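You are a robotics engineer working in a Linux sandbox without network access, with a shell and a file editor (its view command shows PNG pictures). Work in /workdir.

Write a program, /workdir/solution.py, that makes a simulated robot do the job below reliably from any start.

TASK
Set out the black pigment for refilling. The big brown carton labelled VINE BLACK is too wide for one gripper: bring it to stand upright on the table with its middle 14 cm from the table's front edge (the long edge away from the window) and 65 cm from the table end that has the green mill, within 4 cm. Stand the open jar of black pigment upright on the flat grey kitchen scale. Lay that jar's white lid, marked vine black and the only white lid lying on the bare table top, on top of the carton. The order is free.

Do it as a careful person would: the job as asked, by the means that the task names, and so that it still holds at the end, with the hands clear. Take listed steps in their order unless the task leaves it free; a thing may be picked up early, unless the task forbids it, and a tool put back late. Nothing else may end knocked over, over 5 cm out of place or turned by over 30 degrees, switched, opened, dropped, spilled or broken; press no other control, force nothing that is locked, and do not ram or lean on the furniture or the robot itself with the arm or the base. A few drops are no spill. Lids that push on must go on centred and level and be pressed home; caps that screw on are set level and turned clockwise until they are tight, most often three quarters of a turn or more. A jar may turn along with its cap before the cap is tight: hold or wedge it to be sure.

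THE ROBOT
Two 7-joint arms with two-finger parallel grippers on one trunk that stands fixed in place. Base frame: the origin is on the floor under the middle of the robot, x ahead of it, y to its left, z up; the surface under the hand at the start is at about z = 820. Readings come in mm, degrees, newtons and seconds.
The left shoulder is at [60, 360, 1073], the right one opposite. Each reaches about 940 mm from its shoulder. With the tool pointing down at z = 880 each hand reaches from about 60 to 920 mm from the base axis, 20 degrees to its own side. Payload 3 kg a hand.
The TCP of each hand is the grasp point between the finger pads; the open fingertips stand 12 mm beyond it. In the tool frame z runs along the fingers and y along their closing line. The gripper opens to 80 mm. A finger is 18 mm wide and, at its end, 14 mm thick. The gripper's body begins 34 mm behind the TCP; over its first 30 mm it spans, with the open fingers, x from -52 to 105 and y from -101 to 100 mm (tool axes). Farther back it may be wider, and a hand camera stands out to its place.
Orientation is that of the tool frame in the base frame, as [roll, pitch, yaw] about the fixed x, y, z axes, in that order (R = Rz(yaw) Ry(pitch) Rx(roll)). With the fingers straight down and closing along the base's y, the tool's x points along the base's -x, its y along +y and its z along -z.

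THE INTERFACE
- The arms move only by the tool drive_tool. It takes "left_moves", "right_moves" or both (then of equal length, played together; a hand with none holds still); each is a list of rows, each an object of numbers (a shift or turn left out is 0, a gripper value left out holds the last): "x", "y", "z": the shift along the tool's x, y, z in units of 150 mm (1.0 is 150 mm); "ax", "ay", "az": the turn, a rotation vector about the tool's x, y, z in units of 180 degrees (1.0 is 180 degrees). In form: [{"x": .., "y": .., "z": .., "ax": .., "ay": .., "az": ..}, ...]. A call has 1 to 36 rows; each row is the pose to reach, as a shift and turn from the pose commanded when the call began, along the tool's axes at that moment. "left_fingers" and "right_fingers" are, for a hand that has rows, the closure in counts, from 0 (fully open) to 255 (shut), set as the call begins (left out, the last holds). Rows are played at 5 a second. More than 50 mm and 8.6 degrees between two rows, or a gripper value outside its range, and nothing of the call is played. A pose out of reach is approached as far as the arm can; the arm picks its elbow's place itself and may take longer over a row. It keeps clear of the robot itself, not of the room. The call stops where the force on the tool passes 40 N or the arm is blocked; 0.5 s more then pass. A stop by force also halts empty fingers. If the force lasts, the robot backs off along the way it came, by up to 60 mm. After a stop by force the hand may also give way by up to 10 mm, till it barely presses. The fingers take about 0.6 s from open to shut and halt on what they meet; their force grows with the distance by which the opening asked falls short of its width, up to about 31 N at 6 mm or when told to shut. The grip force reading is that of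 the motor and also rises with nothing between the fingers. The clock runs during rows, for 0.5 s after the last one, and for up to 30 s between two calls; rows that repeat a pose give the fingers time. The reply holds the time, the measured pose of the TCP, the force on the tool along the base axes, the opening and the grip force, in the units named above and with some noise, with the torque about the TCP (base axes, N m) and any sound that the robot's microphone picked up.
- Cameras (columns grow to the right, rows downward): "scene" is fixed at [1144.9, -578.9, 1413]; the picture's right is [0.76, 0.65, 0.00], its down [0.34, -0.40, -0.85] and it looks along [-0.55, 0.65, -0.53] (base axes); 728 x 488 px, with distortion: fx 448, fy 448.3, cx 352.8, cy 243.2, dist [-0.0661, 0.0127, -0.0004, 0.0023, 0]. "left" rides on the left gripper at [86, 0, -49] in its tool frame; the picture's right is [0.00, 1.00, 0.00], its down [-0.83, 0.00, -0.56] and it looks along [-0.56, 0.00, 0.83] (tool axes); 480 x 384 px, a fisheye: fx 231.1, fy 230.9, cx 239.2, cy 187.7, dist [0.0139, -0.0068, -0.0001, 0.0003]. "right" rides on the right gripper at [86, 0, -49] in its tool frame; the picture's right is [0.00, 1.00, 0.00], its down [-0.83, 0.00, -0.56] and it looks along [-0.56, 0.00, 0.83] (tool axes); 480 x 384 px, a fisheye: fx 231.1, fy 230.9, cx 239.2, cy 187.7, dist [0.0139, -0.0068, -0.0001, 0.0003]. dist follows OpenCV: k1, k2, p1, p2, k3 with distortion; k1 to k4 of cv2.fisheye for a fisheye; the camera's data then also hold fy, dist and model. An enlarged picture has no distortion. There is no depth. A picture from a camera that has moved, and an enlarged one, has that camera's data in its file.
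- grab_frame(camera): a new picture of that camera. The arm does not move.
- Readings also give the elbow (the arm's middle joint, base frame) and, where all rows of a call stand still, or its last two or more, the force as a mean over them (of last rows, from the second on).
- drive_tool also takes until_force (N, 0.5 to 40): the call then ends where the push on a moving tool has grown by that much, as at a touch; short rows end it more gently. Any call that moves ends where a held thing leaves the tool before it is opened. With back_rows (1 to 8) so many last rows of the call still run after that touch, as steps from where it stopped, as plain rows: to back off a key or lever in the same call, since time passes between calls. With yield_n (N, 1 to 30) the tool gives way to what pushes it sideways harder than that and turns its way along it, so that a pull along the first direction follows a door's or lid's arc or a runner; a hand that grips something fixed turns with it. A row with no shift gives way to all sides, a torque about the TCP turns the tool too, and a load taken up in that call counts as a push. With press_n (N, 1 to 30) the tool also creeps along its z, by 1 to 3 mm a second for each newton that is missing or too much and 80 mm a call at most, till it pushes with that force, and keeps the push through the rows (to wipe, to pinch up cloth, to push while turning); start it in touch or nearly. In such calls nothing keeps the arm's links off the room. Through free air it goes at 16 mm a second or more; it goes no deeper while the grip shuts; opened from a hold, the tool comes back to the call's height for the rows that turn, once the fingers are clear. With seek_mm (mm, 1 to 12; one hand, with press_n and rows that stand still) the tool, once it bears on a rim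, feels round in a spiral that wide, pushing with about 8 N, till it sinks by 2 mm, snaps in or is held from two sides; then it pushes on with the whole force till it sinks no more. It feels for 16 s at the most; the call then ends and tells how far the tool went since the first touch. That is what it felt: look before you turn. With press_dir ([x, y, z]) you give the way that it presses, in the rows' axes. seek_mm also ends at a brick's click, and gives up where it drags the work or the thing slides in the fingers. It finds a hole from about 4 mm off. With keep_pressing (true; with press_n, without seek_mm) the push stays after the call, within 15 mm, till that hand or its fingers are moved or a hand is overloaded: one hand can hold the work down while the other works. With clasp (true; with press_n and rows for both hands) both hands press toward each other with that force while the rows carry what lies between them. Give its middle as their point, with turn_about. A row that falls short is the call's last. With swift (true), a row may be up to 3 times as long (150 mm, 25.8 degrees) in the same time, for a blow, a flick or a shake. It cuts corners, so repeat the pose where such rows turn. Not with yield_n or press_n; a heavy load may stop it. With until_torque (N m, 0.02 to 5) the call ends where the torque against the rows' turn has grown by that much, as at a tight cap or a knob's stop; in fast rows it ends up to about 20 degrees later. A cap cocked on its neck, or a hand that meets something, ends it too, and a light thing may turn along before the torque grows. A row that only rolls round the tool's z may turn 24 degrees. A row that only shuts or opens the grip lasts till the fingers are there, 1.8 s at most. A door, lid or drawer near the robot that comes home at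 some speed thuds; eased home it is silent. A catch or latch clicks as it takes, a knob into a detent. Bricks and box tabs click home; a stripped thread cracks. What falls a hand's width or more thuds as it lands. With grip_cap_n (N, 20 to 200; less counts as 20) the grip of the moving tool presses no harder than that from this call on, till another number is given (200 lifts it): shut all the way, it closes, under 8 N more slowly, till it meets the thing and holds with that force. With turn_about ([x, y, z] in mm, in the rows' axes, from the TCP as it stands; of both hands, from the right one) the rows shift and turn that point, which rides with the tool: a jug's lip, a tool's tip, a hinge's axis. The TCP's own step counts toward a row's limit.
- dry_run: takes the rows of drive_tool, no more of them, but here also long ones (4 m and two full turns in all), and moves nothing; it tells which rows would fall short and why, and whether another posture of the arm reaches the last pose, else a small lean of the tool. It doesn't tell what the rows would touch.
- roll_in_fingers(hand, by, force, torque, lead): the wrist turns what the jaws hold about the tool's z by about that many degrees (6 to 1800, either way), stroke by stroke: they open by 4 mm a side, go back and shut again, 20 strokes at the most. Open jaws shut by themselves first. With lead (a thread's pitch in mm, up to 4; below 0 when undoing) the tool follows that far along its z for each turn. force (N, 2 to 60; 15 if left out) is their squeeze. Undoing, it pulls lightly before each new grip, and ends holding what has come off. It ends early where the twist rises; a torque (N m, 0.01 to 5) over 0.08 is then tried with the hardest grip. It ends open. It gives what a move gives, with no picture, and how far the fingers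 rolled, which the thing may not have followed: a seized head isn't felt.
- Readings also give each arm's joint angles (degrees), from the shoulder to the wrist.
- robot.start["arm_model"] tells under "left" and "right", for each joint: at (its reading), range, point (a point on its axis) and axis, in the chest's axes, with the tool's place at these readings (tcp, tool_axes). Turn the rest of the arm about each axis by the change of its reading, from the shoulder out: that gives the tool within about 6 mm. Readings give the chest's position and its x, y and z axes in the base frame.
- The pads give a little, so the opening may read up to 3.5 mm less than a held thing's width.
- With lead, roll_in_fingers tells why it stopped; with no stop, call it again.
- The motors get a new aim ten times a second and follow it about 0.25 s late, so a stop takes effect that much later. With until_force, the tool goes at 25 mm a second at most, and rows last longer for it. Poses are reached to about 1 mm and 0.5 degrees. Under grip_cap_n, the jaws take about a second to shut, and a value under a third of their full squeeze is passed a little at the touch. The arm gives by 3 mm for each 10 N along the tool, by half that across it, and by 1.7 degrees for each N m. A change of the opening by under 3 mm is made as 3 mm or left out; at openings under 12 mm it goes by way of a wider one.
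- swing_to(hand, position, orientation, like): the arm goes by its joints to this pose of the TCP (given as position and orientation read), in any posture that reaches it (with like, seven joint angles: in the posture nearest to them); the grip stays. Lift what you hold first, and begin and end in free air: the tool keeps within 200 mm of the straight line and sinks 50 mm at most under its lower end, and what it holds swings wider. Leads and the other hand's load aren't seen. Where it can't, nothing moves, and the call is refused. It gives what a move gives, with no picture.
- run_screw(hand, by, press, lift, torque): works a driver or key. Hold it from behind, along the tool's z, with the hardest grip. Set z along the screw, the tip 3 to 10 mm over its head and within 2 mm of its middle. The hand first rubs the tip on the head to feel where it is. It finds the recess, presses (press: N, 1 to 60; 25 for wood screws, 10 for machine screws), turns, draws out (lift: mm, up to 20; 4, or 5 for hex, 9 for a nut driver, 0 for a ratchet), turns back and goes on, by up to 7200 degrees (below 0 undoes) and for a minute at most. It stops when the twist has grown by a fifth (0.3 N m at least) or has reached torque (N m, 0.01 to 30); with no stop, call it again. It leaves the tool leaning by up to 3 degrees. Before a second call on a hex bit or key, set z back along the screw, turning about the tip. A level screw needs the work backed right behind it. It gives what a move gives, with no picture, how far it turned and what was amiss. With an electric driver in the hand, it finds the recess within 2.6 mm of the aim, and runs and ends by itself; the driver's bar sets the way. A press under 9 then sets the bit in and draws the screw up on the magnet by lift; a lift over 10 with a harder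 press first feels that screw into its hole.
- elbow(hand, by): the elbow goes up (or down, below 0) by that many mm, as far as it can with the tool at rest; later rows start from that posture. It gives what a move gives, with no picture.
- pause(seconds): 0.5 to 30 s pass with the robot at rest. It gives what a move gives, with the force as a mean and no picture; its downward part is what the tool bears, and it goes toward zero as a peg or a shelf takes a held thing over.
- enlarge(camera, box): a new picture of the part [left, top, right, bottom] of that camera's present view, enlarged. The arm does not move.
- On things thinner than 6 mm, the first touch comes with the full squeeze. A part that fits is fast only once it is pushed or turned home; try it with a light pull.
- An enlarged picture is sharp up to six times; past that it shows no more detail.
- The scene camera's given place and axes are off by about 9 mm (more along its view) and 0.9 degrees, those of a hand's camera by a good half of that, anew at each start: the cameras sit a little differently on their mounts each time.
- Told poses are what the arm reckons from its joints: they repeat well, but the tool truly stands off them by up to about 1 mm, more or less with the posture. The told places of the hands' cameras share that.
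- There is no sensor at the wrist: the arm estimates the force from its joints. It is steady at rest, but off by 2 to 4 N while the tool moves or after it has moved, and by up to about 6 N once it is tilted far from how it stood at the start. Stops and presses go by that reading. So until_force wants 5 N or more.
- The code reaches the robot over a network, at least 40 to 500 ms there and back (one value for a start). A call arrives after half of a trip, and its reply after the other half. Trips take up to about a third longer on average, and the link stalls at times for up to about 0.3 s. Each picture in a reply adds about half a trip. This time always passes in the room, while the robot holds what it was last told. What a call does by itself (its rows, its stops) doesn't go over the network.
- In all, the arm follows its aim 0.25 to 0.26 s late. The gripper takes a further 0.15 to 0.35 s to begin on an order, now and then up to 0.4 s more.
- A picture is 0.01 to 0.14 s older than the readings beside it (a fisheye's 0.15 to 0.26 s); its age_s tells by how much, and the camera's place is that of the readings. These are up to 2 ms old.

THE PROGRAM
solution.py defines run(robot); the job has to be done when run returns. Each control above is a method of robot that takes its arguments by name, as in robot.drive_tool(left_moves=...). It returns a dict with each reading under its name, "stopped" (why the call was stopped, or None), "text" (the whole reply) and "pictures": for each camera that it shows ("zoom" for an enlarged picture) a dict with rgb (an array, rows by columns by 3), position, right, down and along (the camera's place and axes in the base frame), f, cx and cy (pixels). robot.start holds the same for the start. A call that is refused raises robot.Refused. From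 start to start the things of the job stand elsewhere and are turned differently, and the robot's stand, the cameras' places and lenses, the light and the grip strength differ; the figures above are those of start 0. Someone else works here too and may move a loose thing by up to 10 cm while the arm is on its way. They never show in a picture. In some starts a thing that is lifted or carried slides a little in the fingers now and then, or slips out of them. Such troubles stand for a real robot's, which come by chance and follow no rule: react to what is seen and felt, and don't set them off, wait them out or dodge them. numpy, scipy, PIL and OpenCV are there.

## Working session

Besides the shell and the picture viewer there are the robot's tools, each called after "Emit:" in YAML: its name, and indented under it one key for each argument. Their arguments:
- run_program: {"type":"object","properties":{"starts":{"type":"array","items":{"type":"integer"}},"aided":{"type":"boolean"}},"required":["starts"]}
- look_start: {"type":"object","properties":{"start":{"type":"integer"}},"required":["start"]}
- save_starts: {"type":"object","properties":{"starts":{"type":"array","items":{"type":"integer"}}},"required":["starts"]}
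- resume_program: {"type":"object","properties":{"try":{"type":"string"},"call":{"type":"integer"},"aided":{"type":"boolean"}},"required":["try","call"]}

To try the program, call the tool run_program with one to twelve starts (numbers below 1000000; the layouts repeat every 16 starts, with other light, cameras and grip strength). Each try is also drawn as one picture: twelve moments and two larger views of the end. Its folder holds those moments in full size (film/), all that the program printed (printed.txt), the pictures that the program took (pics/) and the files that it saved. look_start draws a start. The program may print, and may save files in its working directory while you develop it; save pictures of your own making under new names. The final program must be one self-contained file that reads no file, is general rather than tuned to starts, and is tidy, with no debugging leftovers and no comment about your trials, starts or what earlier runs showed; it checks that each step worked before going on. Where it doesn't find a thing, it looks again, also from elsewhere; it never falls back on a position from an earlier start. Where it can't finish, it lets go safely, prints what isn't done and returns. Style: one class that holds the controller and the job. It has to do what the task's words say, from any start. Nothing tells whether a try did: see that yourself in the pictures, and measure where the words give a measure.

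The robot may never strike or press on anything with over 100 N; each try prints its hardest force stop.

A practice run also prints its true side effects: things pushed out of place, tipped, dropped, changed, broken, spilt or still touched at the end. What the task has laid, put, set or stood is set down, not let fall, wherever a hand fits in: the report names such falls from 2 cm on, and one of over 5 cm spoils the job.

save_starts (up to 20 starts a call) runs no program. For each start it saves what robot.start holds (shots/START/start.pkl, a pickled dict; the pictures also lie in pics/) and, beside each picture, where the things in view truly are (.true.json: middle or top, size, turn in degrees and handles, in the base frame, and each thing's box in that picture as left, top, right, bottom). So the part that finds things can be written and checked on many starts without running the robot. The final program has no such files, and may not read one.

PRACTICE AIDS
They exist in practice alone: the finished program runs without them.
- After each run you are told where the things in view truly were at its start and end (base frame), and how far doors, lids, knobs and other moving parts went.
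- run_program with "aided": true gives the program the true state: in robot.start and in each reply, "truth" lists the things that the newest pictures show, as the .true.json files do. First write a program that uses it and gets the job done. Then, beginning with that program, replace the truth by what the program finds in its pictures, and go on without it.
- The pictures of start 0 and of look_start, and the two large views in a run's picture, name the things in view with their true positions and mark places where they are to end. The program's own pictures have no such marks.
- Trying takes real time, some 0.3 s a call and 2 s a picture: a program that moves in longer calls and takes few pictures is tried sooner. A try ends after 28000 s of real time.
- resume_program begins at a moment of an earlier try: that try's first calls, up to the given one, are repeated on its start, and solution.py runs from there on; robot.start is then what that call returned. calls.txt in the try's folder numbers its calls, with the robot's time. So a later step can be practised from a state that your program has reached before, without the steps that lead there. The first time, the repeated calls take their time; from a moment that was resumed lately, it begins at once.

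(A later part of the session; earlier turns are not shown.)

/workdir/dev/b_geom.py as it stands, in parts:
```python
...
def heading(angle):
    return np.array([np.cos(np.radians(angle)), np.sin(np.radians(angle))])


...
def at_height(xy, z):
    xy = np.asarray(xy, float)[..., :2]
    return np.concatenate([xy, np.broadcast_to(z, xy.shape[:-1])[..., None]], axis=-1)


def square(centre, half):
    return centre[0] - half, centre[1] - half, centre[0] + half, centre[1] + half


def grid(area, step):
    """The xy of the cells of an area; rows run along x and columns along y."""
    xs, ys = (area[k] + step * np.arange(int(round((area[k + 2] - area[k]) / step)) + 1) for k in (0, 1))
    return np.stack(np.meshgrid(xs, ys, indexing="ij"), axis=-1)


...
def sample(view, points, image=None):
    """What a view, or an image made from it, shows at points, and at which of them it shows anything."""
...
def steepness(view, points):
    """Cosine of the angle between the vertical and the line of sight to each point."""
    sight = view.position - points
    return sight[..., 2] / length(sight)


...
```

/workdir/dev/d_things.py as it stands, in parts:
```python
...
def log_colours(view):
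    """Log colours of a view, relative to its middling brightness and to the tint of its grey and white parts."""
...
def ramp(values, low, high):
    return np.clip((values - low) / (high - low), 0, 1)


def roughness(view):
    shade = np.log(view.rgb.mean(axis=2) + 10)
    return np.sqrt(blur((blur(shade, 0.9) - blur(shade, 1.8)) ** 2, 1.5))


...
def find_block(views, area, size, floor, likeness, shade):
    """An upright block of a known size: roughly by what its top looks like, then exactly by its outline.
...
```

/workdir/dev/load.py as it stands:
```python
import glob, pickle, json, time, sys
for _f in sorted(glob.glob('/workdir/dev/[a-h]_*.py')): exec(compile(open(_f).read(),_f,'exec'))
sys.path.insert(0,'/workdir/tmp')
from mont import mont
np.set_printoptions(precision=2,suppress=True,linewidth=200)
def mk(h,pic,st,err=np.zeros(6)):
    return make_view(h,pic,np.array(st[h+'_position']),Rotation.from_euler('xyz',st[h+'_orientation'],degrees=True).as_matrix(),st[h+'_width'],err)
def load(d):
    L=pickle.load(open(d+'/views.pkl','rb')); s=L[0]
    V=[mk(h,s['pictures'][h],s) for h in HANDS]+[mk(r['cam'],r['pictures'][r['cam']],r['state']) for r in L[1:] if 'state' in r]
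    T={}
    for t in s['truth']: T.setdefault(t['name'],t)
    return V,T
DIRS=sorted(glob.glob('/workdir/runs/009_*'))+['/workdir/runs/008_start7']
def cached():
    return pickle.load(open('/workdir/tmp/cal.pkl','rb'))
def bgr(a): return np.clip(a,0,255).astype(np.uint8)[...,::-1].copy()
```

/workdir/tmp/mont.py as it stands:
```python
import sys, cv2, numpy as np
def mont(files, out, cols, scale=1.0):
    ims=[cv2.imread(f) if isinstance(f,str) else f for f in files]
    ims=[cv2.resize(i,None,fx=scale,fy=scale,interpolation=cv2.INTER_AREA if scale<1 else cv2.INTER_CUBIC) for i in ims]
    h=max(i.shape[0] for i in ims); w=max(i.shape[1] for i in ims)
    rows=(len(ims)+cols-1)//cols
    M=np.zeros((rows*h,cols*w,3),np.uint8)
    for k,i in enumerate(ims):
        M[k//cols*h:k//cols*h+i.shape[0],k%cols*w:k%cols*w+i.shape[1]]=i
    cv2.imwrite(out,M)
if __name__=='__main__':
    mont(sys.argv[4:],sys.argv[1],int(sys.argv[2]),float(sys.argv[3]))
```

```bash
cd /workdir && cat dev/f_job.py
```

```text
# ---------------------------------------------------------------- the robot and its job

class PigmentJob:
    """Looks over the table, does the first part of the job that is still open, and looks again, until all is done.

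    A step that goes amiss raises RuntimeError; the hands then let go and the next look decides how to go on.
    """

    def __init__(self, robot):
        self.robot = robot
        self.readings = robot.start
        chest, chest_axes = np.array(robot.start["chest position"]), np.array(robot.start["chest axes"])
        self.shoulder = {hand: chest + robot.start["arm_model"][hand]["point"][0] @ chest_axes for hand in HANDS}
        self.mount_error = {hand: np.zeros(6) for hand in HANDS}
        self.table_z = TABLE_Z
        self.corner = self.carton = self.scale = self.jar = self.lid = None
        self.other_jars = []

    # ------------------------------------------------------------ moving

    def pose(self, hand):
        return np.array(self.readings[f"{hand}_position"], float), turn("xyz", self.readings[f"{hand}_orientation"])

    def opening(self, hand):
        return self.readings[f"{hand}_width"]

    def rows(self, paths):
        """The rows of drive_tool for a list of poses for each hand."""
        moves = {}
        for hand, path in paths.items():
            tcp, axes = self.pose(hand)
            steps = [[*((there - tcp) @ axes / 150), *(Rotation.from_matrix(axes.T @ turned).as_rotvec() / np.pi)]
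                     for there, turned in path]
            moves[f"{hand}_moves"] = [dict(zip(("x", "y", "z", "ax", "ay", "az"), map(float, step))) for step in steps]
        return moves

    def drive(self, paths, **options):
        """Plays lists of poses and tells why they were stopped, if they were."""
        for first in range(0, max(map(len, paths.values())), MAX_ROWS):
            part = {hand: path[first:first + MAX_ROWS] for hand, path in paths.items()}
            self.readings = self.robot.drive_tool(**self.rows(part), **options)
            if self.readings["stopped"]:
                return self.readings["stopped"]
            if any(length(self.pose(hand)[0] - path[-1][0]) > 25 for hand, path in part.items()):
                return "a hand fell short of its pose"
        return None

    def in_reach(self, paths):
        return "every row is in reach" in self.robot.dry_run(**self.rows(paths))["text"]

    @staticmethod
    def paced(ways, speed, spin=33.0, eased=True):
        """Poses, one for each row, along ways given as functions of 0 to 1; speeds are per second."""
        needed = 1.0
        for way in ways.values():
            marks = [way(share) for share in np.linspace(0, 1, 13)]
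            for (tcp, axes), (there, turned) in zip(marks, marks[1:]):
                angle = np.degrees(Rotation.from_matrix(axes.T @ turned).magnitude())
                needed = max(needed, 12 * max(length(there - tcp) / speed, angle / spin) / ROW_TIME)
        pace = np.ones(int(np.ceil(needed)))
        if eased:
            pace = np.convolve(pace, np.ones(5))
        shares = [*(np.cumsum(pace) / pace.sum()), 1.0]
        return {hand: [way(share) for share in shares] for hand, way in ways.items()}

    def straight_way(self, hand, there, turned=None):
        tcp, axes = self.pose(hand)
        spin = np.zeros(3) if turned is None else Rotation.from_matrix(turned @ axes.T).as_rotvec()
        return lambda share: (tcp + share * (there - tcp), Rotation.from_rotvec(share * spin).as_matrix() @ axes)

    def swinging_way(self, hand, there, turned):
        """A straight way on which the hand turns the way round that its last joint allows."""
        tcp, axes = self.pose(hand)
        shoulder = self.shoulder[hand]
        first, last = twist_of(hand, shoulder, tcp, axes), twist_of(hand, shoulder, there, turned)

        def way(share):
            place = tcp + share * (there - tcp)
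            along = axes[:, 2] + share * (turned[:, 2] - axes[:, 2])
            along /= length(along)
            twist = Rotation.from_rotvec(-along * (first + share * (last - first)), degrees=True)
            across = twist.apply(unit_across(shoulder - place, along))
            return place, np.column_stack([across, np.cross(along, across), along])

        return way

    def move(self, goals, speed=150.0, swing=False, **options):
        """Takes hands to poses (a place and, if it is to change, the axes) through what ought to be free air."""
        make_way = self.swinging_way if swing else self.straight_way
        for _ in range(2):
            ways = {hand: make_way(hand, *goal) for hand, goal in goals.items()}
            stopped = self.drive(self.paced(ways, speed), **options)
            if all(length(self.pose(hand)[0] - goal[0]) < 6 for hand, goal in goals.items()) and not stopped:
                return
            if stopped and "as was asked" not in stopped:
                break
        raise RuntimeError(stopped or "a hand fell short of its pose")

    def shift(self, hands, offset, speed=150.0, **options):
        self.move({hand: (self.pose(hand)[0] + offset,) for hand in hands}, speed, **options)

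    def rise(self, hands):
        level = self.table_z + TRAVEL_HEIGHT
        low = {hand: (at_height(self.pose(hand)[0], level),) for hand in hands if self.pose(hand)[0][2] < level - 20}
        if low:
            self.drive(self.paced({hand: self.straight_way(hand, *goal) for hand, goal in low.items()}, 150))
        if any(self.pose(hand)[0][2] < level - 50 for hand in hands):
            raise RuntimeError("a hand could not rise")

    def travel(self, goals):
        """Takes empty hands to poses that lie above everything in their way."""
        self.rise(goals)
        self.move(goals, 200, swing=True)

    def set_fingers(self, hands, opening):
        closure = {f"{hand}_fingers": int(round(255 * (1 - opening / FULL_OPENING))) for hand in hands}
        self.drive({hand: [self.pose(hand)] * 6 for hand in hands}, **closure)

    def touch_down(self, hand, lowest):
        """Lowers a hand till it meets the same resistance twice, and tells whether it did above the height lowest."""
        touched = np.inf
        for _ in range(6):
            way = self.straight_way(hand, at_height(self.pose(hand)[0], lowest))
            stopped = self.drive(self.paced({hand: way}, 9, eased=False), until_force=6)
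            if not stopped or "as was asked" not in stopped:
                return False
            if touched - self.pose(hand)[0][2] < 1.0:
                return True
            touched = self.pose(hand)[0][2]
        return False

    # ------------------------------------------------------------ looking

    def view_of(self, hand, picture):
        return make_view(hand, picture, *self.pose(hand), self.opening(hand), self.mount_error[hand])

    def look(self, hands=HANDS):
        self.readings = self.robot.pause(seconds=0.5)
        return [self.view_of(hand, self.robot.grab_frame(camera=hand)["pictures"][hand]) for hand in hands]

    def look_from(self, poses):
        try:
            self.travel({hand: (np.array([x, y, self.table_z + height]), tool_axes(yaw, lean))
                         for hand, (x, y, height, yaw, lean) in zip(HANDS, poses)})
        except RuntimeError as trouble:
            print(f"Looking from where the hands got to: {trouble}")
        return self.look()

    def survey(self):
        """Calibrates the hand cameras on the table top and finds the table's edges."""
        views = [self.view_of(hand, self.robot.start["pictures"][hand]) for hand in HANDS]
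        for looks in (EDGE_LOOKS + WORK_LOOKS[:2], MORE_EDGE_LOOKS):
            for poses in looks:
                views += self.look_from(poses)
            for _ in range(2):
                self.mount_error, self.table_z = calibrate(views, self.table_z)
            self.corner = find_table_corner(views, self.table_z)
            if self.corner:
                break
        return views

    def support_at(self, xy):
        """The carton or the scale if it is at that place, else None for the table."""
        return next((block for block in (self.carton, self.scale) if block and side_gap(block, xy) < 0), None)

    def find_resting(self, finder, views, area, blocks):
        """What a finder sees on the table and on top of blocks."""
        things = [thing for thing in finder(views, area, self.table_z) if self.support_at(thing.xy) is None]
        for block in filter(None, blocks):
            on_top = finder(views, square(block.xy, length(block.size[:2]) / 2), top_of(block))
            things += [thing for thing in on_top if self.support_at(thing.xy) is block]
        return things

    def take_stock(self, views):
        """Finds the things of the job in views and tells whether all were seen."""
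        area = (250.0, -560.0, 1040.0, 720.0)
        self.carton = find_carton(views, area, self.table_z)
        self.scale = find_scale(views, area, self.table_z)
        jars = self.find_resting(find_jars, views, area, [self.scale])
        self.jar = blackest(jars)
        self.other_jars = [jar for jar in jars if jar is not self.jar]
        self.lid = clearest(self.find_resting(find_lids, views, area, [self.scale, self.carton]), 0.35)
        return all((self.carton, self.scale, self.jar, self.lid))

    def look_round(self):
        """Looks over the work from two places, and from more while something is missing."""
        views = self.look_from(WORK_LOOKS[0])
        for poses in WORK_LOOKS[1:]:
            views += self.look_from(poses)
            if self.take_stock(views):
                return

    def obstacles(self, but):
        things = [self.carton, self.scale, self.jar, self.lid, *self.other_jars]
        return [thing for thing in things if thing and thing is not but]

    def from_front(self, xy):
        return (xy - self.corner.xy) @ heading(self.corner.yaw)

    # ------------------------------------------------------------ the carton

    def carton_goal(self):
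        return self.corner.xy + FROM_FRONT * heading(self.corner.yaw) + FROM_END * heading(self.corner.yaw + 90)

    def clasp_poses(self, clasp, xy, yaw, gap, height):
        """Both hands' poses at a gap from the faces of a carton at xy, the left one toward the heading yaw."""
        return {hand: (at_height(xy + (clasp.half + gap) * heading(side), self.table_z + height),
                       tool_axes(side, -clasp.lean)) for hand, side in zip(HANDS, (yaw, yaw - 180))}

    def plan_clasp(self):
        """Which faces to clasp, how far to lean the hands, and the stations (xy, yaw) of the carry."""
        carton, radius = self.carton, length(CARTON[:2]) / 2
        things = [thing for thing in self.obstacles(carton) if self.support_at(thing.xy) is not carton]
        route = plan_route(carton.xy, self.carton_goal(), lambda xy: np.min(
            [self.from_front(xy) + 20] + [side_gap(thing, xy) for thing in things], axis=0) - radius)
        places = [route[0]]
        for first, second in zip(route, route[1:]):
            places += list(np.linspace(first, second, int(length(second - first) / 125) + 2)[1:])
        done = np.cumsum([0, *length(np.diff(places, axis=0))])
        faces = [(90 + wrap(carton.yaw + 90 * k - 90, 180), CARTON[k] / 2) for k in (0, 1)]
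        choices = sorted(product(faces, (76, 66, 56), (1.0, 0.5, 0.0)),
                         key=lambda choice: abs(choice[0][0] - 90) - choice[1] - 10 * choice[2])
        for (yaw, half), lean, squaring in choices:
            swing = np.clip(squaring * (self.corner.yaw + 90 - yaw), -done[-1] / 3, done[-1] / 3)
            clasp = SimpleNamespace(half=half, lean=lean, stations=list(zip(places, yaw + swing * done / done[-1])))
            above = self.clasp_poses(clasp, carton.xy, yaw, 90, TRAVEL_HEIGHT)
            poses = [self.clasp_poses(clasp, carton.xy, yaw, 75, CLASP_HEIGHT)]
            poses += [self.clasp_poses(clasp, *station, 15, CLASP_HEIGHT) for station in clasp.stations]
            poses += [self.clasp_poses(clasp, *clasp.stations[-1], 60, height) for height in (CLASP_HEIGHT, TRAVEL_HEIGHT)]
            if self.in_reach({hand: [*map(self.swinging_way(hand, *above[hand]), np.linspace(0.2, 1, 5)),
                                     *(pose[hand] for pose in poses)] for hand in HANDS}):
                return clasp
        raise RuntimeError("the hands cannot reach round the carton")

    def confirm_carton(self, hands=HANDS, within=12.0):
        """Makes sure that the carton still stands where it was seen, and takes its place anew."""
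        seen = find_carton(self.look(hands), square(self.carton.xy, 240), self.table_z)
        if not seen or length(seen.xy - self.carton.xy) > within or abs(wrap(seen.yaw - self.carton.yaw, 180)) > within / 3:
            raise RuntimeError("the carton is not where it was")
        return seen.xy

    def hand_gap(self):
        return length(self.pose("left")[0] - self.pose("right")[0])

    def upward_force(self):
        return sum(self.readings[f"{hand}_force"][2] for hand in HANDS)

    def move_clasped(self, offset, angle=0.0, force=CLASP_FORCE):
        """Shifts what is between the hands, and turns it about the vertical through its middle."""
        middle = (self.pose("left")[0] + self.pose("right")[0]) / 2

        def way_from(tcp, axes):
            return lambda share: (middle + share * offset + turn("z", share * angle) @ (tcp - middle),
                                  turn("z", share * angle) @ axes)

        ways = {hand: way_from(*self.pose(hand)) for hand in HANDS}
        stopped = self.drive(self.paced(ways, 28, spin=5), clasp=True, press_n=force)
        if stopped:
            raise RuntimeError(stopped)

    def carry_carton(self, clasp):
        """Clasps the carton between the fingertips, carries it just over the table and stands it down."""
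        unloaded = self.upward_force()
        for force in (8, CLASP_FORCE):
            self.move_clasped(np.zeros(3), force=force)
        gap = self.hand_gap()
        if abs(gap - 2 * clasp.half - 29) > 9:
            raise RuntimeError("the hands did not meet the carton's faces")
        self.move_clasped(CLASP_LIFT * UP)
        for (_, before), (xy, yaw) in zip(clasp.stations, clasp.stations[1:]):
            middle = (self.pose("left")[0] + self.pose("right")[0]) / 2
            self.move_clasped(at_height(xy - middle[:2], 0.0), yaw - before)
            if abs(self.hand_gap() - gap) > 8 or unloaded - self.upward_force() < 8:
                print("The carton has slid down between the hands.")
                break
        for _ in range(int(CLASP_LIFT / 4) + 1):
            if unloaded - self.upward_force() < 3:
                break
            self.move_clasped(-4 * UP)
        self.move_clasped(np.zeros(3), force=3)

    def set_out_carton(self):
        clasp = self.plan_clasp()
        xy, yaw = clasp.stations[0]
        self.travel(self.clasp_poses(clasp, xy, yaw, 90, TRAVEL_HEIGHT))
        self.move(self.clasp_poses(clasp, self.confirm_carton(), yaw, 75, CLASP_HEIGHT), 50, until_force=9)
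        xy = self.confirm_carton()
        self.set_fingers(HANDS, CLASP_OPENING)
        try:
            self.move(self.clasp_poses(clasp, xy, yaw, 22, CLASP_HEIGHT), 40, until_force=8)
            self.carry_carton(clasp)
        finally:
            apart = unit_across(self.pose("left")[0] - self.pose("right")[0], UP)
            self.drive(self.paced({hand: self.straight_way(hand, self.pose(hand)[0] + side * 45 * apart)
                                   for hand, side in zip(HANDS, (1, -1))}, 30))
            self.rise(HANDS)
            self.set_fingers(HANDS, FULL_OPENING)

    # ------------------------------------------------------------ the jar and the lid

    def grasp_pose(self, grasp, xy, floor):
        """The hand's pose with the grasped thing resting at xy; the last joint stays as it is from place to place."""
        yaw = bearing(xy - self.shoulder[grasp.hand][:2]) + grasp.twist
        return at_height(xy, floor + grasp.height), tool_axes(yaw, grasp.lean)

    def grasp_cost(self, grasp, thing, target, floor):
        """How awkward it is to pick a thing up and set it down with a grasp; infinite where it cannot be done."""
        cost = abs(grasp.lean) / 10 + max(grasp.lean, 0) / 20 + (FULL_OPENING - grasp.opening) / 10
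        for xy, level in ((thing.xy, thing.floor), (target, floor)):
            tcp, axes = self.grasp_pose(grasp, xy, level)
            arm, spare = arm_balls(self.shoulder[grasp.hand], tcp, axes)
            if spare < 6:
                return np.inf
            things = [other for other in self.obstacles(thing) if other is self.carton or side_gap(other, xy) < 150]
            beside = [other for other in things if top_of(other) > level + 3]
            finger_room = clearance(finger_balls(tcp, axes, grasp.opening), beside)
            arm_room = min(clearance(arm, things), (arm[:, 2] - arm[:, 3]).min() - self.table_z)
            if finger_room < -2 or arm_room < 4:
                return np.inf
            cost += 20 * np.exp(-finger_room / 4) + 20 * np.exp(-arm_room / 7) + 6 * np.exp(-spare / 10)
        return cost

    def plan_grasp(self, thing, target, floor):
        """The best grasp with which one hand can take a thing to the target, or None."""
        rated = []
        for hand, lean, opening in product(HANDS, (0, -8, 8, -16, 16, -24, -32), (FULL_OPENING, 68.0)):
            tips = 12 * np.cos(np.radians(lean)) + 9 * abs(np.sin(np.radians(lean)))
            height = max(thing.height - 21, tips + 1.5)
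            for twist in np.arange(TWIST_RANGE[hand][0] + 14, TWIST_RANGE[hand][1] - 13, 10):
                grasp = SimpleNamespace(hand=hand, twist=twist, lean=lean, opening=opening, height=height)
                rated.append((self.grasp_cost(grasp, thing, target, floor), grasp))
        for cost, grasp in sorted(rated, key=lambda entry: entry[0])[:25]:
            if np.isinf(cost):
                break
            level = self.table_z + TRAVEL_HEIGHT
            way = self.swinging_way(grasp.hand, *self.grasp_pose(grasp, thing.xy, level - grasp.height))
            carry = max(thing.floor, floor) + CARRY_GAP
            stations = ((thing.xy, thing.floor), (thing.xy, carry), (target, carry), (target, floor))
            self.make_way_for(grasp.hand)
            if self.in_reach({grasp.hand: [*map(way, np.linspace(0.2, 1, 5)),
                                           *(self.grasp_pose(grasp, *station) for station in stations)]}):
                return grasp
        return None

    def make_way_for(self, hand):
        """Draws the other hand back to its own side, its camera toward the work."""
        other, side = ("right", -1) if hand == "left" else ("left", 1)
        aside = np.array([480.0, side * 440.0, self.table_z + 360])
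        if length(self.pose(other)[0] - aside) > 20:
            self.travel({other: (aside, tool_axes(-side * 90, 10))})

    def sight(self, hand, thing):
        """Where the jar or the lid now is, as seen by the hand over it."""
        views, area = self.look([hand]), square(thing.xy, 60)
        if thing is self.jar:
            seen = blackest(find_jars(views, area, thing.floor))
        else:
            seen = clearest(find_lids(views, area, thing.floor), 0.25)
        if not seen or length(seen.xy - thing.xy) > 8:
            raise RuntimeError("it is not where it was")
        return seen.xy

    def holds(self, grasp, thing):
        return -5.5 < self.opening(grasp.hand) - 2 * thing.radius < 4

    def pick_up(self, grasp, thing):
        """Comes down on a thing, looking at it twice on the way, and shuts the fingers on it."""
        hand = grasp.hand
        self.travel({hand: self.grasp_pose(grasp, thing.xy, self.table_z + TRAVEL_HEIGHT - grasp.height)})
        if grasp.opening < FULL_OPENING:
            self.set_fingers([hand], grasp.opening)
        sightings = []
        for hover in (110, 50 + 2.5 * max(grasp.lean, 0)):
            self.move({hand: self.grasp_pose(grasp, thing.xy, thing.floor + hover)}, 120)
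            sightings.append(self.sight(hand, thing))
        self.move({hand: self.grasp_pose(grasp, np.mean(sightings, axis=0), thing.floor + 38)}, 60)
        self.move({hand: self.grasp_pose(grasp, np.mean(sightings, axis=0), thing.floor)}, 22, until_force=7)
        self.set_fingers([hand], 0)
        if not self.holds(grasp, thing):
            raise RuntimeError("the fingers did not close on it")

    def carry(self, grasp, thing, stations):
        """Takes the held thing through stations (xy, height of its foot)."""
        for xy, level in stations:
            self.move({grasp.hand: self.grasp_pose(grasp, xy, level)}, 90)
            if not self.holds(grasp, thing):
                raise RuntimeError("it has slipped in the fingers")

    def set_down(self, grasp):
        """Stands whatever the hand holds on what lies under it, lets go and rises."""
        hand = grasp.hand
        if 5 < self.opening(hand) < grasp.opening - 5:
            support = self.support_at(self.pose(hand)[0][:2])
            rest = (top_of(support) if support else self.table_z) + grasp.height
            self.touch_down(hand, rest - 8)
        self.set_fingers([hand], grasp.opening)
        self.shift([hand], 45 * UP, 60)
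        self.rise([hand])
        if grasp.opening < FULL_OPENING:
            self.set_fingers([hand], FULL_OPENING)

    def take(self, grasp, thing, stations):
        try:
            self.pick_up(grasp, thing)
            self.carry(grasp, thing, [(self.pose(grasp.hand)[0][:2], stations[0][1]), *stations[1:]])
        finally:
            self.set_down(grasp)

    def relay_place(self):
        """A free place on the table where one hand can leave the jar for the other."""
        places = grid((350, -300, 850, 500), 10).reshape(-1, 2)
        margins = [self.from_front(places) - 100, side_gap(self.carton, places) - 130]
        margins += [side_gap(thing, places) - 60 for thing in self.obstacles(self.jar)]
        margins += [790 - length(places - shoulder[:2]) for shoulder in self.shoulder.values()]
        return places[np.argmax(np.minimum(np.min(margins, axis=0), 45) - length(places - self.scale.xy) / 20)]

    def jar_stations(self, grasp, target):
        """A low way for the open jar that goes round the other things instead of over them."""
        things = [thing for thing in self.obstacles(self.jar) if thing is not self.scale]
        finger = 40 * self.grasp_pose(grasp, self.jar.xy, 0)[1][:2, 1]

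        def room(xy):
            gaps = [side_gap(thing, xy + offset) - radius for thing in things
                    for offset, radius in ((0, JAR_RADIUS), (finger, 14), (-finger, 14))]
            return np.min([*gaps, side_gap(self.carton, xy) - 110, self.from_front(xy) - 60], axis=0)

        def level(xy):
            return self.table_z + CARRY_GAP + SCALE[2] * (side_gap(self.scale, xy) < 60)

        route = plan_route(self.jar.xy, target, room)
        stations = [(route[0], level(route[0]))]
        for first, second in zip(route, route[1:]):
            places = np.linspace(first, second, int(length(second - first) / 5) + 2)
            for before, after in zip(places, places[1:]):
                if level(before) != level(after):
                    stations += [(before, level(before)), (before, level(after))]
            stations.append((second, level(second)))
        return stations

    def set_out_jar(self):
        """Takes the jar to the scale or, if no hand reaches both, to where the other hand can take it on."""
        for target, floor in ((self.scale.xy, top_of(self.scale)), (self.relay_place(), self.table_z)):
            grasp = self.plan_grasp(self.jar, target, floor)
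            if grasp:
                return self.take(grasp, self.jar, self.jar_stations(grasp, target))
        raise RuntimeError("no hand can get at the jar")

    def set_out_lid(self):
        grasp = self.plan_grasp(self.lid, self.carton.xy, top_of(self.carton))
        if not grasp:
            raise RuntimeError("no hand can get at the lid")
        over = top_of(self.carton) + CARRY_GAP
        self.take(grasp, self.lid, [(self.lid.xy, over + 10), (self.carton.xy, over)])

    # ------------------------------------------------------------ the job

    def open_parts(self):
        """The parts of the job that the last look did not show done, as (name, step, what the step needs)."""
        def rests_on(thing, block, margin):
            return thing and block and thing.floor > self.table_z and side_gap(block, thing.xy) < -margin

        parts = (
            ("the carton at its place", self.set_out_carton, (self.corner, self.carton),
             self.corner and self.carton and length(self.carton.xy - self.carton_goal()) < 20),
            ("the jar on the scale", self.set_out_jar, (self.corner, self.carton, self.scale, self.jar),
             rests_on(self.jar, self.scale, 55)),
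            ("the lid on the carton", self.set_out_lid, (self.carton, self.lid),
             rests_on(self.lid, self.carton, 22)))
        return [part[:3] for part in parts if not part[3]]

    def work(self, tries=8):
        if not self.take_stock(self.survey()):
            self.look_round()
        tried = []
        while True:
            ready = [(name, step) for name, step, needs in self.open_parts() if all(needs) and tried.count(name) < tries]
            if not ready:
                break
            name, step = ready[0]
            tried.append(name)
            try:
                step()
            except (RuntimeError, self.robot.Refused) as trouble:
                print(f"Setback with {name}: {trouble}")
            self.look_round()
        left_open = [name for name, _, _ in self.open_parts()]
        print("Not done: " + "; ".join(left_open) if left_open else "Done.")


def run(robot):
    PigmentJob(robot).work()
```

View /workdir/start0/pics/000_scene.png

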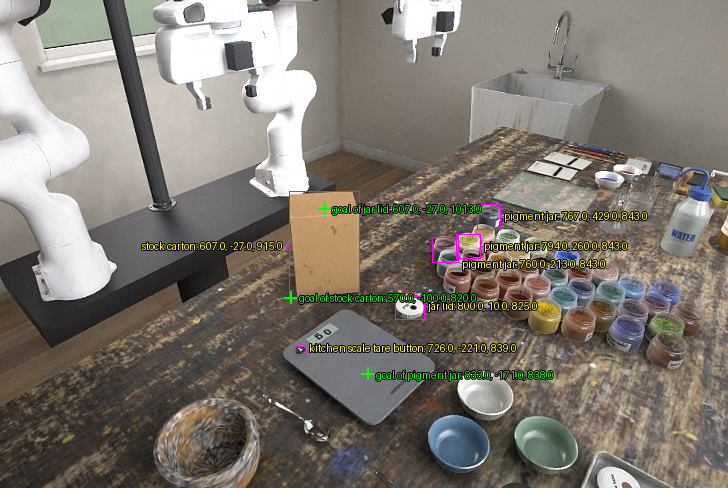

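```bash
cd /workdir && cat > tmp/t6.py <<'EOF'
exec(open('/workdir/dev/load.py').read())
ims=[]
for name,V,T,z,A,e in cached()[:4]:
    c=np.array(T['kitchen scale pan']['top'][:2])
    print(name,T['kitchen scale pan'],T['kitchen scale'])
    pts=at_height(grid(square(c,170),1.5),z+18)
    rows=[]
    for v in V:
        im,seen=sample(v,pts)
        rows.append((seen.mean()*steepness(v,at_height(c,z)),bgr(im*seen[...,None])))
    rows.sort(key=lambda r:-r[0])
    ims.append(np.hstack([r[1] for r in rows[:6]]))
cv2.imwrite('tmp/m.png',np.vstack(ims))
EOF
python3 tmp/t6.py
```

```text
Traceback (most recent call last):
  File "/workdir/tmp/t6.py", line 5, in <module>
    print(name,T['kitchen scale pan'],T['kitchen scale'])
                                      ~^^^^^^^^^^^^^^^^^
KeyError: 'kitchen scale'
```

View /workdir/tmp/m.png

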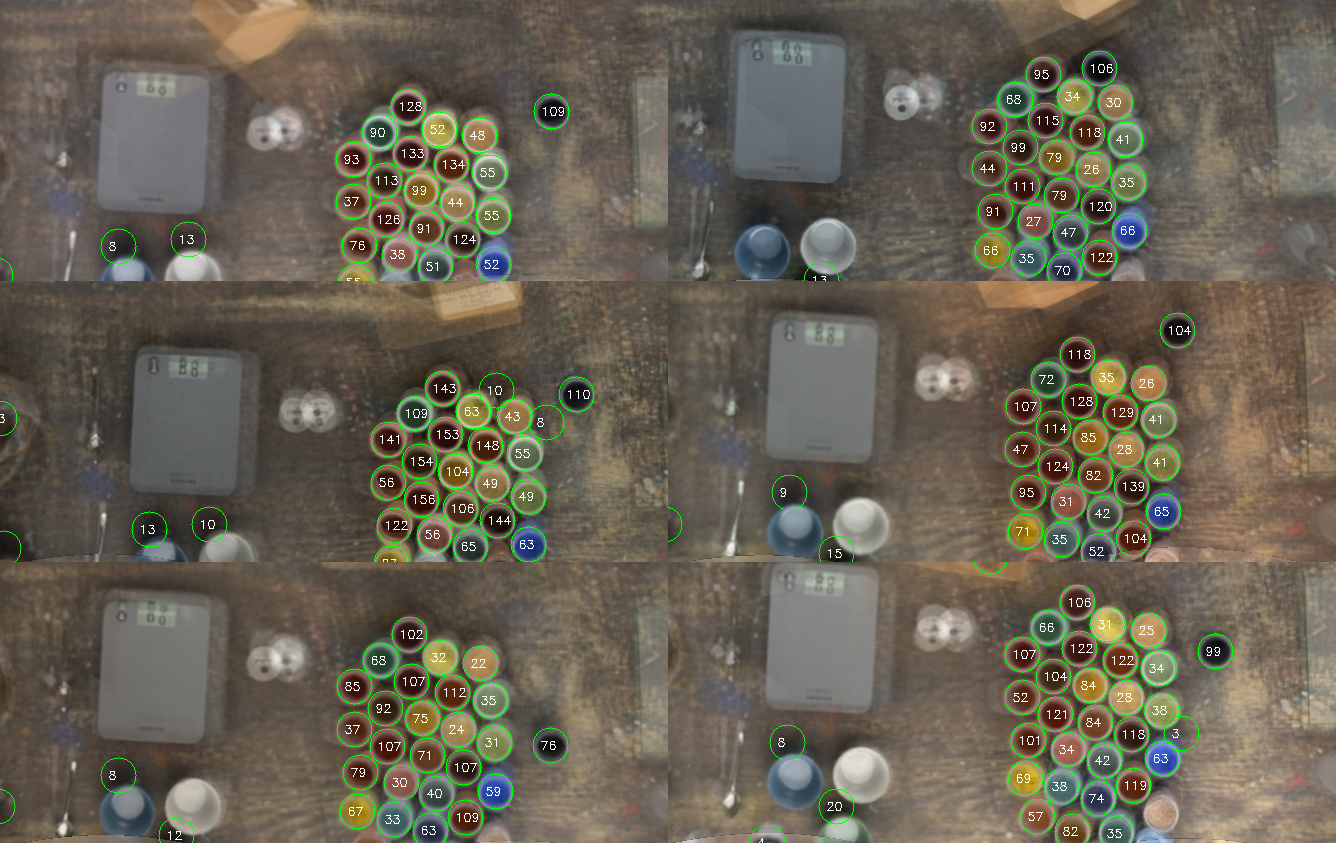

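```bash
cd /workdir && sed -i "s/,T\['kitchen scale'\])/,list(T))/" tmp/t6.py && python3 tmp/t6.py
```

```text
_start0 {'name': 'kitchen scale pan', 'top': [833.0, -171.0, 838.0], 'size': [146.0, 140.0], 'yaw': -93.0} ['stock carton', 'table front', 'pigment jar', 'kitchen scale pan', 'jar lid', 'kitchen scale tare button']
_start1 {'name': 'kitchen scale pan', 'top': [783.0, -221.0, 838.0], 'size': [146.0, 140.0], 'yaw': -93.0} ['stock carton', 'table front', 'pigment jar', 'kitchen scale pan', 'jar lid', 'kitchen scale tare button', 'kitchen scale', 'teaspoon', 'mortar']
start11 {'name': 'kitchen scale pan', 'top': [833.0, -121.0, 838.0], 'size': [146.0, 140.0], 'yaw': -93.0} ['stock carton', 'table front', 'pigment jar', 'kitchen scale pan', 'jar lid', 'kitchen scale tare button', 'kitchen scale', 'teaspoon', 'mortar']
start12 {'name': 'kitchen scale pan', 'top': [783.0, -121.0, 838.0], 'size': [146.0, 140.0], 'yaw': -93.0} ['stock carton', 'table front', 'pigment jar', 'kitchen scale pan', 'jar lid', 'kitchen scale tare button']
```

View /workdir/tmp/m.png

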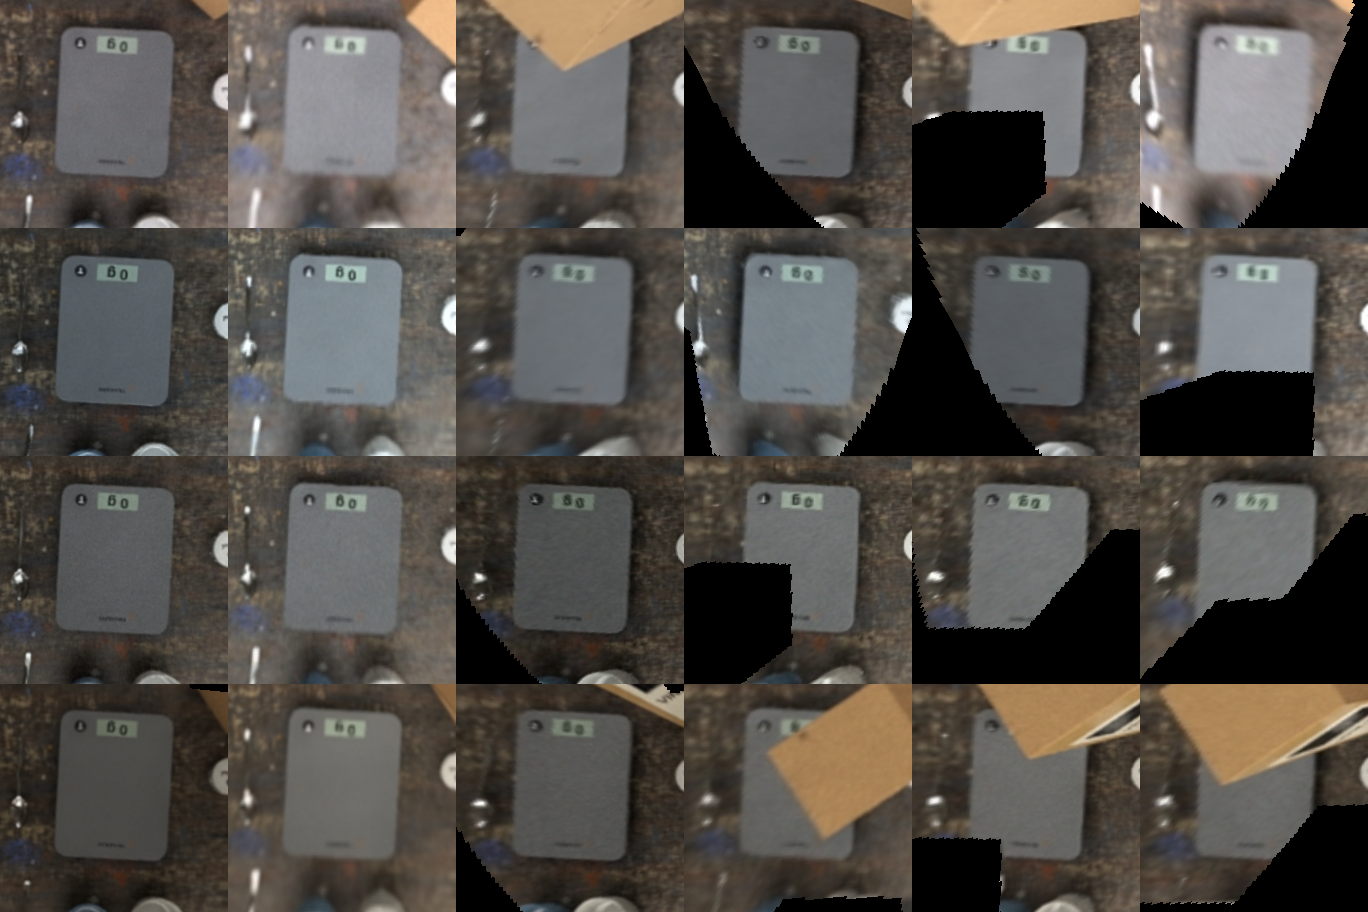

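```bash
cd /workdir && cat > tmp/t7.py <<'EOF'
exec(open('/workdir/dev/load.py').read())
clearest=lambda things,least: sorted(things,key=lambda t:-t.score)
def likeness(view):
    return ramp(-np.ptp(log_colours(view), axis=2), -0.25, -0.15) * ramp(-roughness(view), -0.03, -0.015)
feats={'a':lambda v: log_colours(v)@[-1,0,1.5],'b':lambda v: log_colours(v)@[-2,0,3.0],'c':lambda v: log_colours(v)@[-3,0,3.6]}
for name,V,T,z,A,e in cached():
    c=np.array(T['kitchen scale pan']['top'][:2])-18*heading(-3)
    for VV in (V,V[-4:]):
        print(name,len(VV),end=' ')
        for k,f in feats.items():
            b=find_block(VV,(250,-560,1040,720),np.array([220,170,2.]),z+16,likeness,f)
            print('|',k,b and b[0].xy-c,b and '%.1f'%b[0].yaw,['%.2f'%x.score for x in b],end=' ')
        print()
EOF
time python3 tmp/t7.py
```

```text
_start0 10 | a [ 0.98 -1.84] -3.0 ['0.70', '0.46', '0.43', '0.27'] | b [ 2.88 -2.04] -2.1 ['0.77', '0.56', '0.50', '0.30'] | c [ 2.28 -2.64] -2.6 ['0.82', '0.61', '0.55', '0.41'] 
_start0 4 | a [ 0.98 -1.84] -3.2 ['0.77', '0.45', '0.41', '0.33'] | b [ 1.68 -3.24] -2.6 ['0.88', '0.49', '0.48', '0.41'] | c [ 1.68 -2.54] -3.1 ['0.86', '0.50', '0.50', '0.46'] 
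_start1 10 | a [0.88 0.16] -3.0 ['0.85', '0.70', '0.46', '0.46'] | b [ 2.28 -1.94] -3.0 ['0.89', '0.77', '0.55', '0.49'] | c [ 2.88 -0.64] -3.0 ['0.91', '0.79', '0.58', '0.53'] 
_start1 4 | a [1.58 0.16] -3.0 ['0.85', '0.65', '0.43', '0.38'] | b [ 2.28 -1.24] -2.9 ['0.91', '0.72', '0.51', '0.51'] | c [ 2.98 -0.64] -4.3 ['0.93', '0.76', '0.51', '0.43'] 
start11 10 | a [2.88 2.06] -3.0 ['0.81', '0.64', '0.47', '0.38'] | b [3.58 2.66] -2.6 ['0.83', '0.68', '0.60', '0.42'] | c [3.08 2.76] -3.0 ['0.87', '0.74', '0.60', '0.42'] 
start11 4 | a [1.68 0.16] -3.2 ['0.74', '0.42', '0.40', '0.32'] | b [ 2.38 -1.24] -2.7 ['0.91', '0.51', '0.50', '0.49'] | c [ 3.08 -1.24] -2.7 ['0.91', '0.53', '0.50', '0.50'] 
start12 10 | a [-1.02 -1.24] -3.0 ['0.74', '0.59', '0.41', '0.40'] | b [-1.02 -3.34] -3.0 ['0.82', '0.75', '0.51', '0.50'] | c [-1.02 -2.64] -3.0 ['0.82', '0.73', '0.56', '0.51'] 
start12 4 | a [-1.02 -1.24] -3.2 ['0.88', '0.56', '0.45', '0.42'] | b [-1.02 -3.34] -2.7 ['0.92', '0.64', '0.52', '0.50'] | c [-0.42 -2.64] -2.6 ['0.92', '0.63', '0.61', '0.60'] 
start13 10 | a [-1.12  0.76] -3.5 ['0.82', '0.68', '0.48', '0.46'] | b [-0.42  0.06] -3.5 ['0.90', '0.56', '0.56', '0.50'] | c [0.28 2.06] -3.5 ['0.98', '0.61', '0.60', '0.41'] 
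start13 4 | a [-0.32  0.16] -3.5 ['0.89', '0.64', '0.42', '0.40'] | b [-0.42 -1.24] -3.0 ['0.97', '0.73', '0.54', '0.48'] | c [ 0.28 -0.64] -3.5 ['0.97', '0.74', '0.60', '0.52'] 
start14 10 | a [-1.12  0.16] -3.5 ['0.74', '0.62', '0.44', '0.41'] | b [-1.12 -0.54] -3.5 ['0.81', '0.70', '0.61', '0.47'] | c [-1.12  0.16] -4.0 ['0.82', '0.74', '0.64', '0.51'] 
start14 4 | a [0.28 0.16] -3.0 ['0.91', '0.69', '0.42', '0.35'] | b [ 1.68 -0.54] -2.5 ['0.97', '0.67', '0.58', '0.52'] | c [ 1.68 -0.54] -2.5 ['0.97', '0.62', '0.55', '0.55'] 
_start2 10 | a [ 0.88 -0.54] -3.0 ['0.78', '0.72', '0.45', '0.37'] | b [ 2.28 -1.94] -2.5 ['0.90', '0.79', '0.57', '0.52'] | c [ 2.28 -1.94] -2.5 ['0.90', '0.81', '0.59', '0.51'] 
_start2 4 | a [ 0.28 -1.84] -3.0 ['0.87', '0.67', '0.41', '0.40'] | b [ 0.98 -2.54] -3.0 ['0.92', '0.74', '0.52', '0.44'] | c [ 1.58 -1.94] -3.0 ['0.92', '0.74', '0.50', '0.50'] 
start31 10 | a [-0.42 -0.54] -3.5 ['0.83', '0.68', '0.48', '0.43'] | b [ 0.98 -2.64] -3.0 ['0.91', '0.77', '0.55', '0.49'] | c [ 0.88 -1.94] -3.0 ['0.93', '0.78', '0.59', '0.48'] 
start31 4 | a [ 0.28 -0.54] -3.2 ['0.78', '0.38', '0.35', '0.33'] | b [ 0.98 -2.64] -2.7 ['0.91', '0.49', '0.43', '0.32'] | c [ 1.68 -1.94] -2.7 ['0.91', '0.53', '0.49', '0.47'] 
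_start4 10 | a [-1.72 -0.54] -3.0 ['0.86', '0.72', '0.49', '0.44'] | b [-0.42 -2.04] -3.0 ['0.91', '0.80', '0.55', '0.49'] | c [-0.42 -1.34] -3.0 ['0.91', '0.80', '0.57', '0.50'] 
_start4 4 | a [-0.32 -0.54] -2.5 ['0.85', '0.67', '0.49', '0.40'] | b [-0.32 -1.94] -3.1 ['0.92', '0.77', '0.50', '0.49'] | c [-0.32  3.46] -4.4 ['0.90', '0.76', '0.51', '0.49'] 
_start5 10 | a [ 0.98 -1.84] -2.5 ['0.76', '0.62', '0.45', '0.39'] | b [ 2.28 -2.64] -2.6 ['0.84', '0.71', '0.55', '0.51'] | c [ 2.28 -1.94] -2.5 ['0.88', '0.72', '0.57', '0.51'] 
_start5 4 | a [ 1.68 -1.84] -2.5 ['0.84', '0.61', '0.45', '0.38'] | b [ 2.38 -2.54] -3.0 ['0.92', '0.70', '0.53', '0.44'] | c [ 2.38 -1.84] -2.9 ['0.92', '0.69', '0.50', '0.49'] 
_start7 10 | a [ 0.28 -0.54] -3.1 ['0.73', '0.41', '0.41', '0.23'] | b [ 1.68 -1.94] -2.6 ['0.82', '0.48', '0.46', '0.36'] | c [ 0.98 -1.94] -2.7 ['0.81', '0.53', '0.47', '0.40'] 
_start7 4 | a [ 0.98 -0.54] -3.2 ['0.83', '0.46', '0.37', '0.37'] | b [ 1.68 -1.94] -2.7 ['0.90', '0.59', '0.43', '0.35'] | c [ 1.08 -1.24] -2.7 ['0.87', '0.57', '0.49', '0.45'] 
real	0m40.946s
user	0m40.260s
sys	0m0.880s
```

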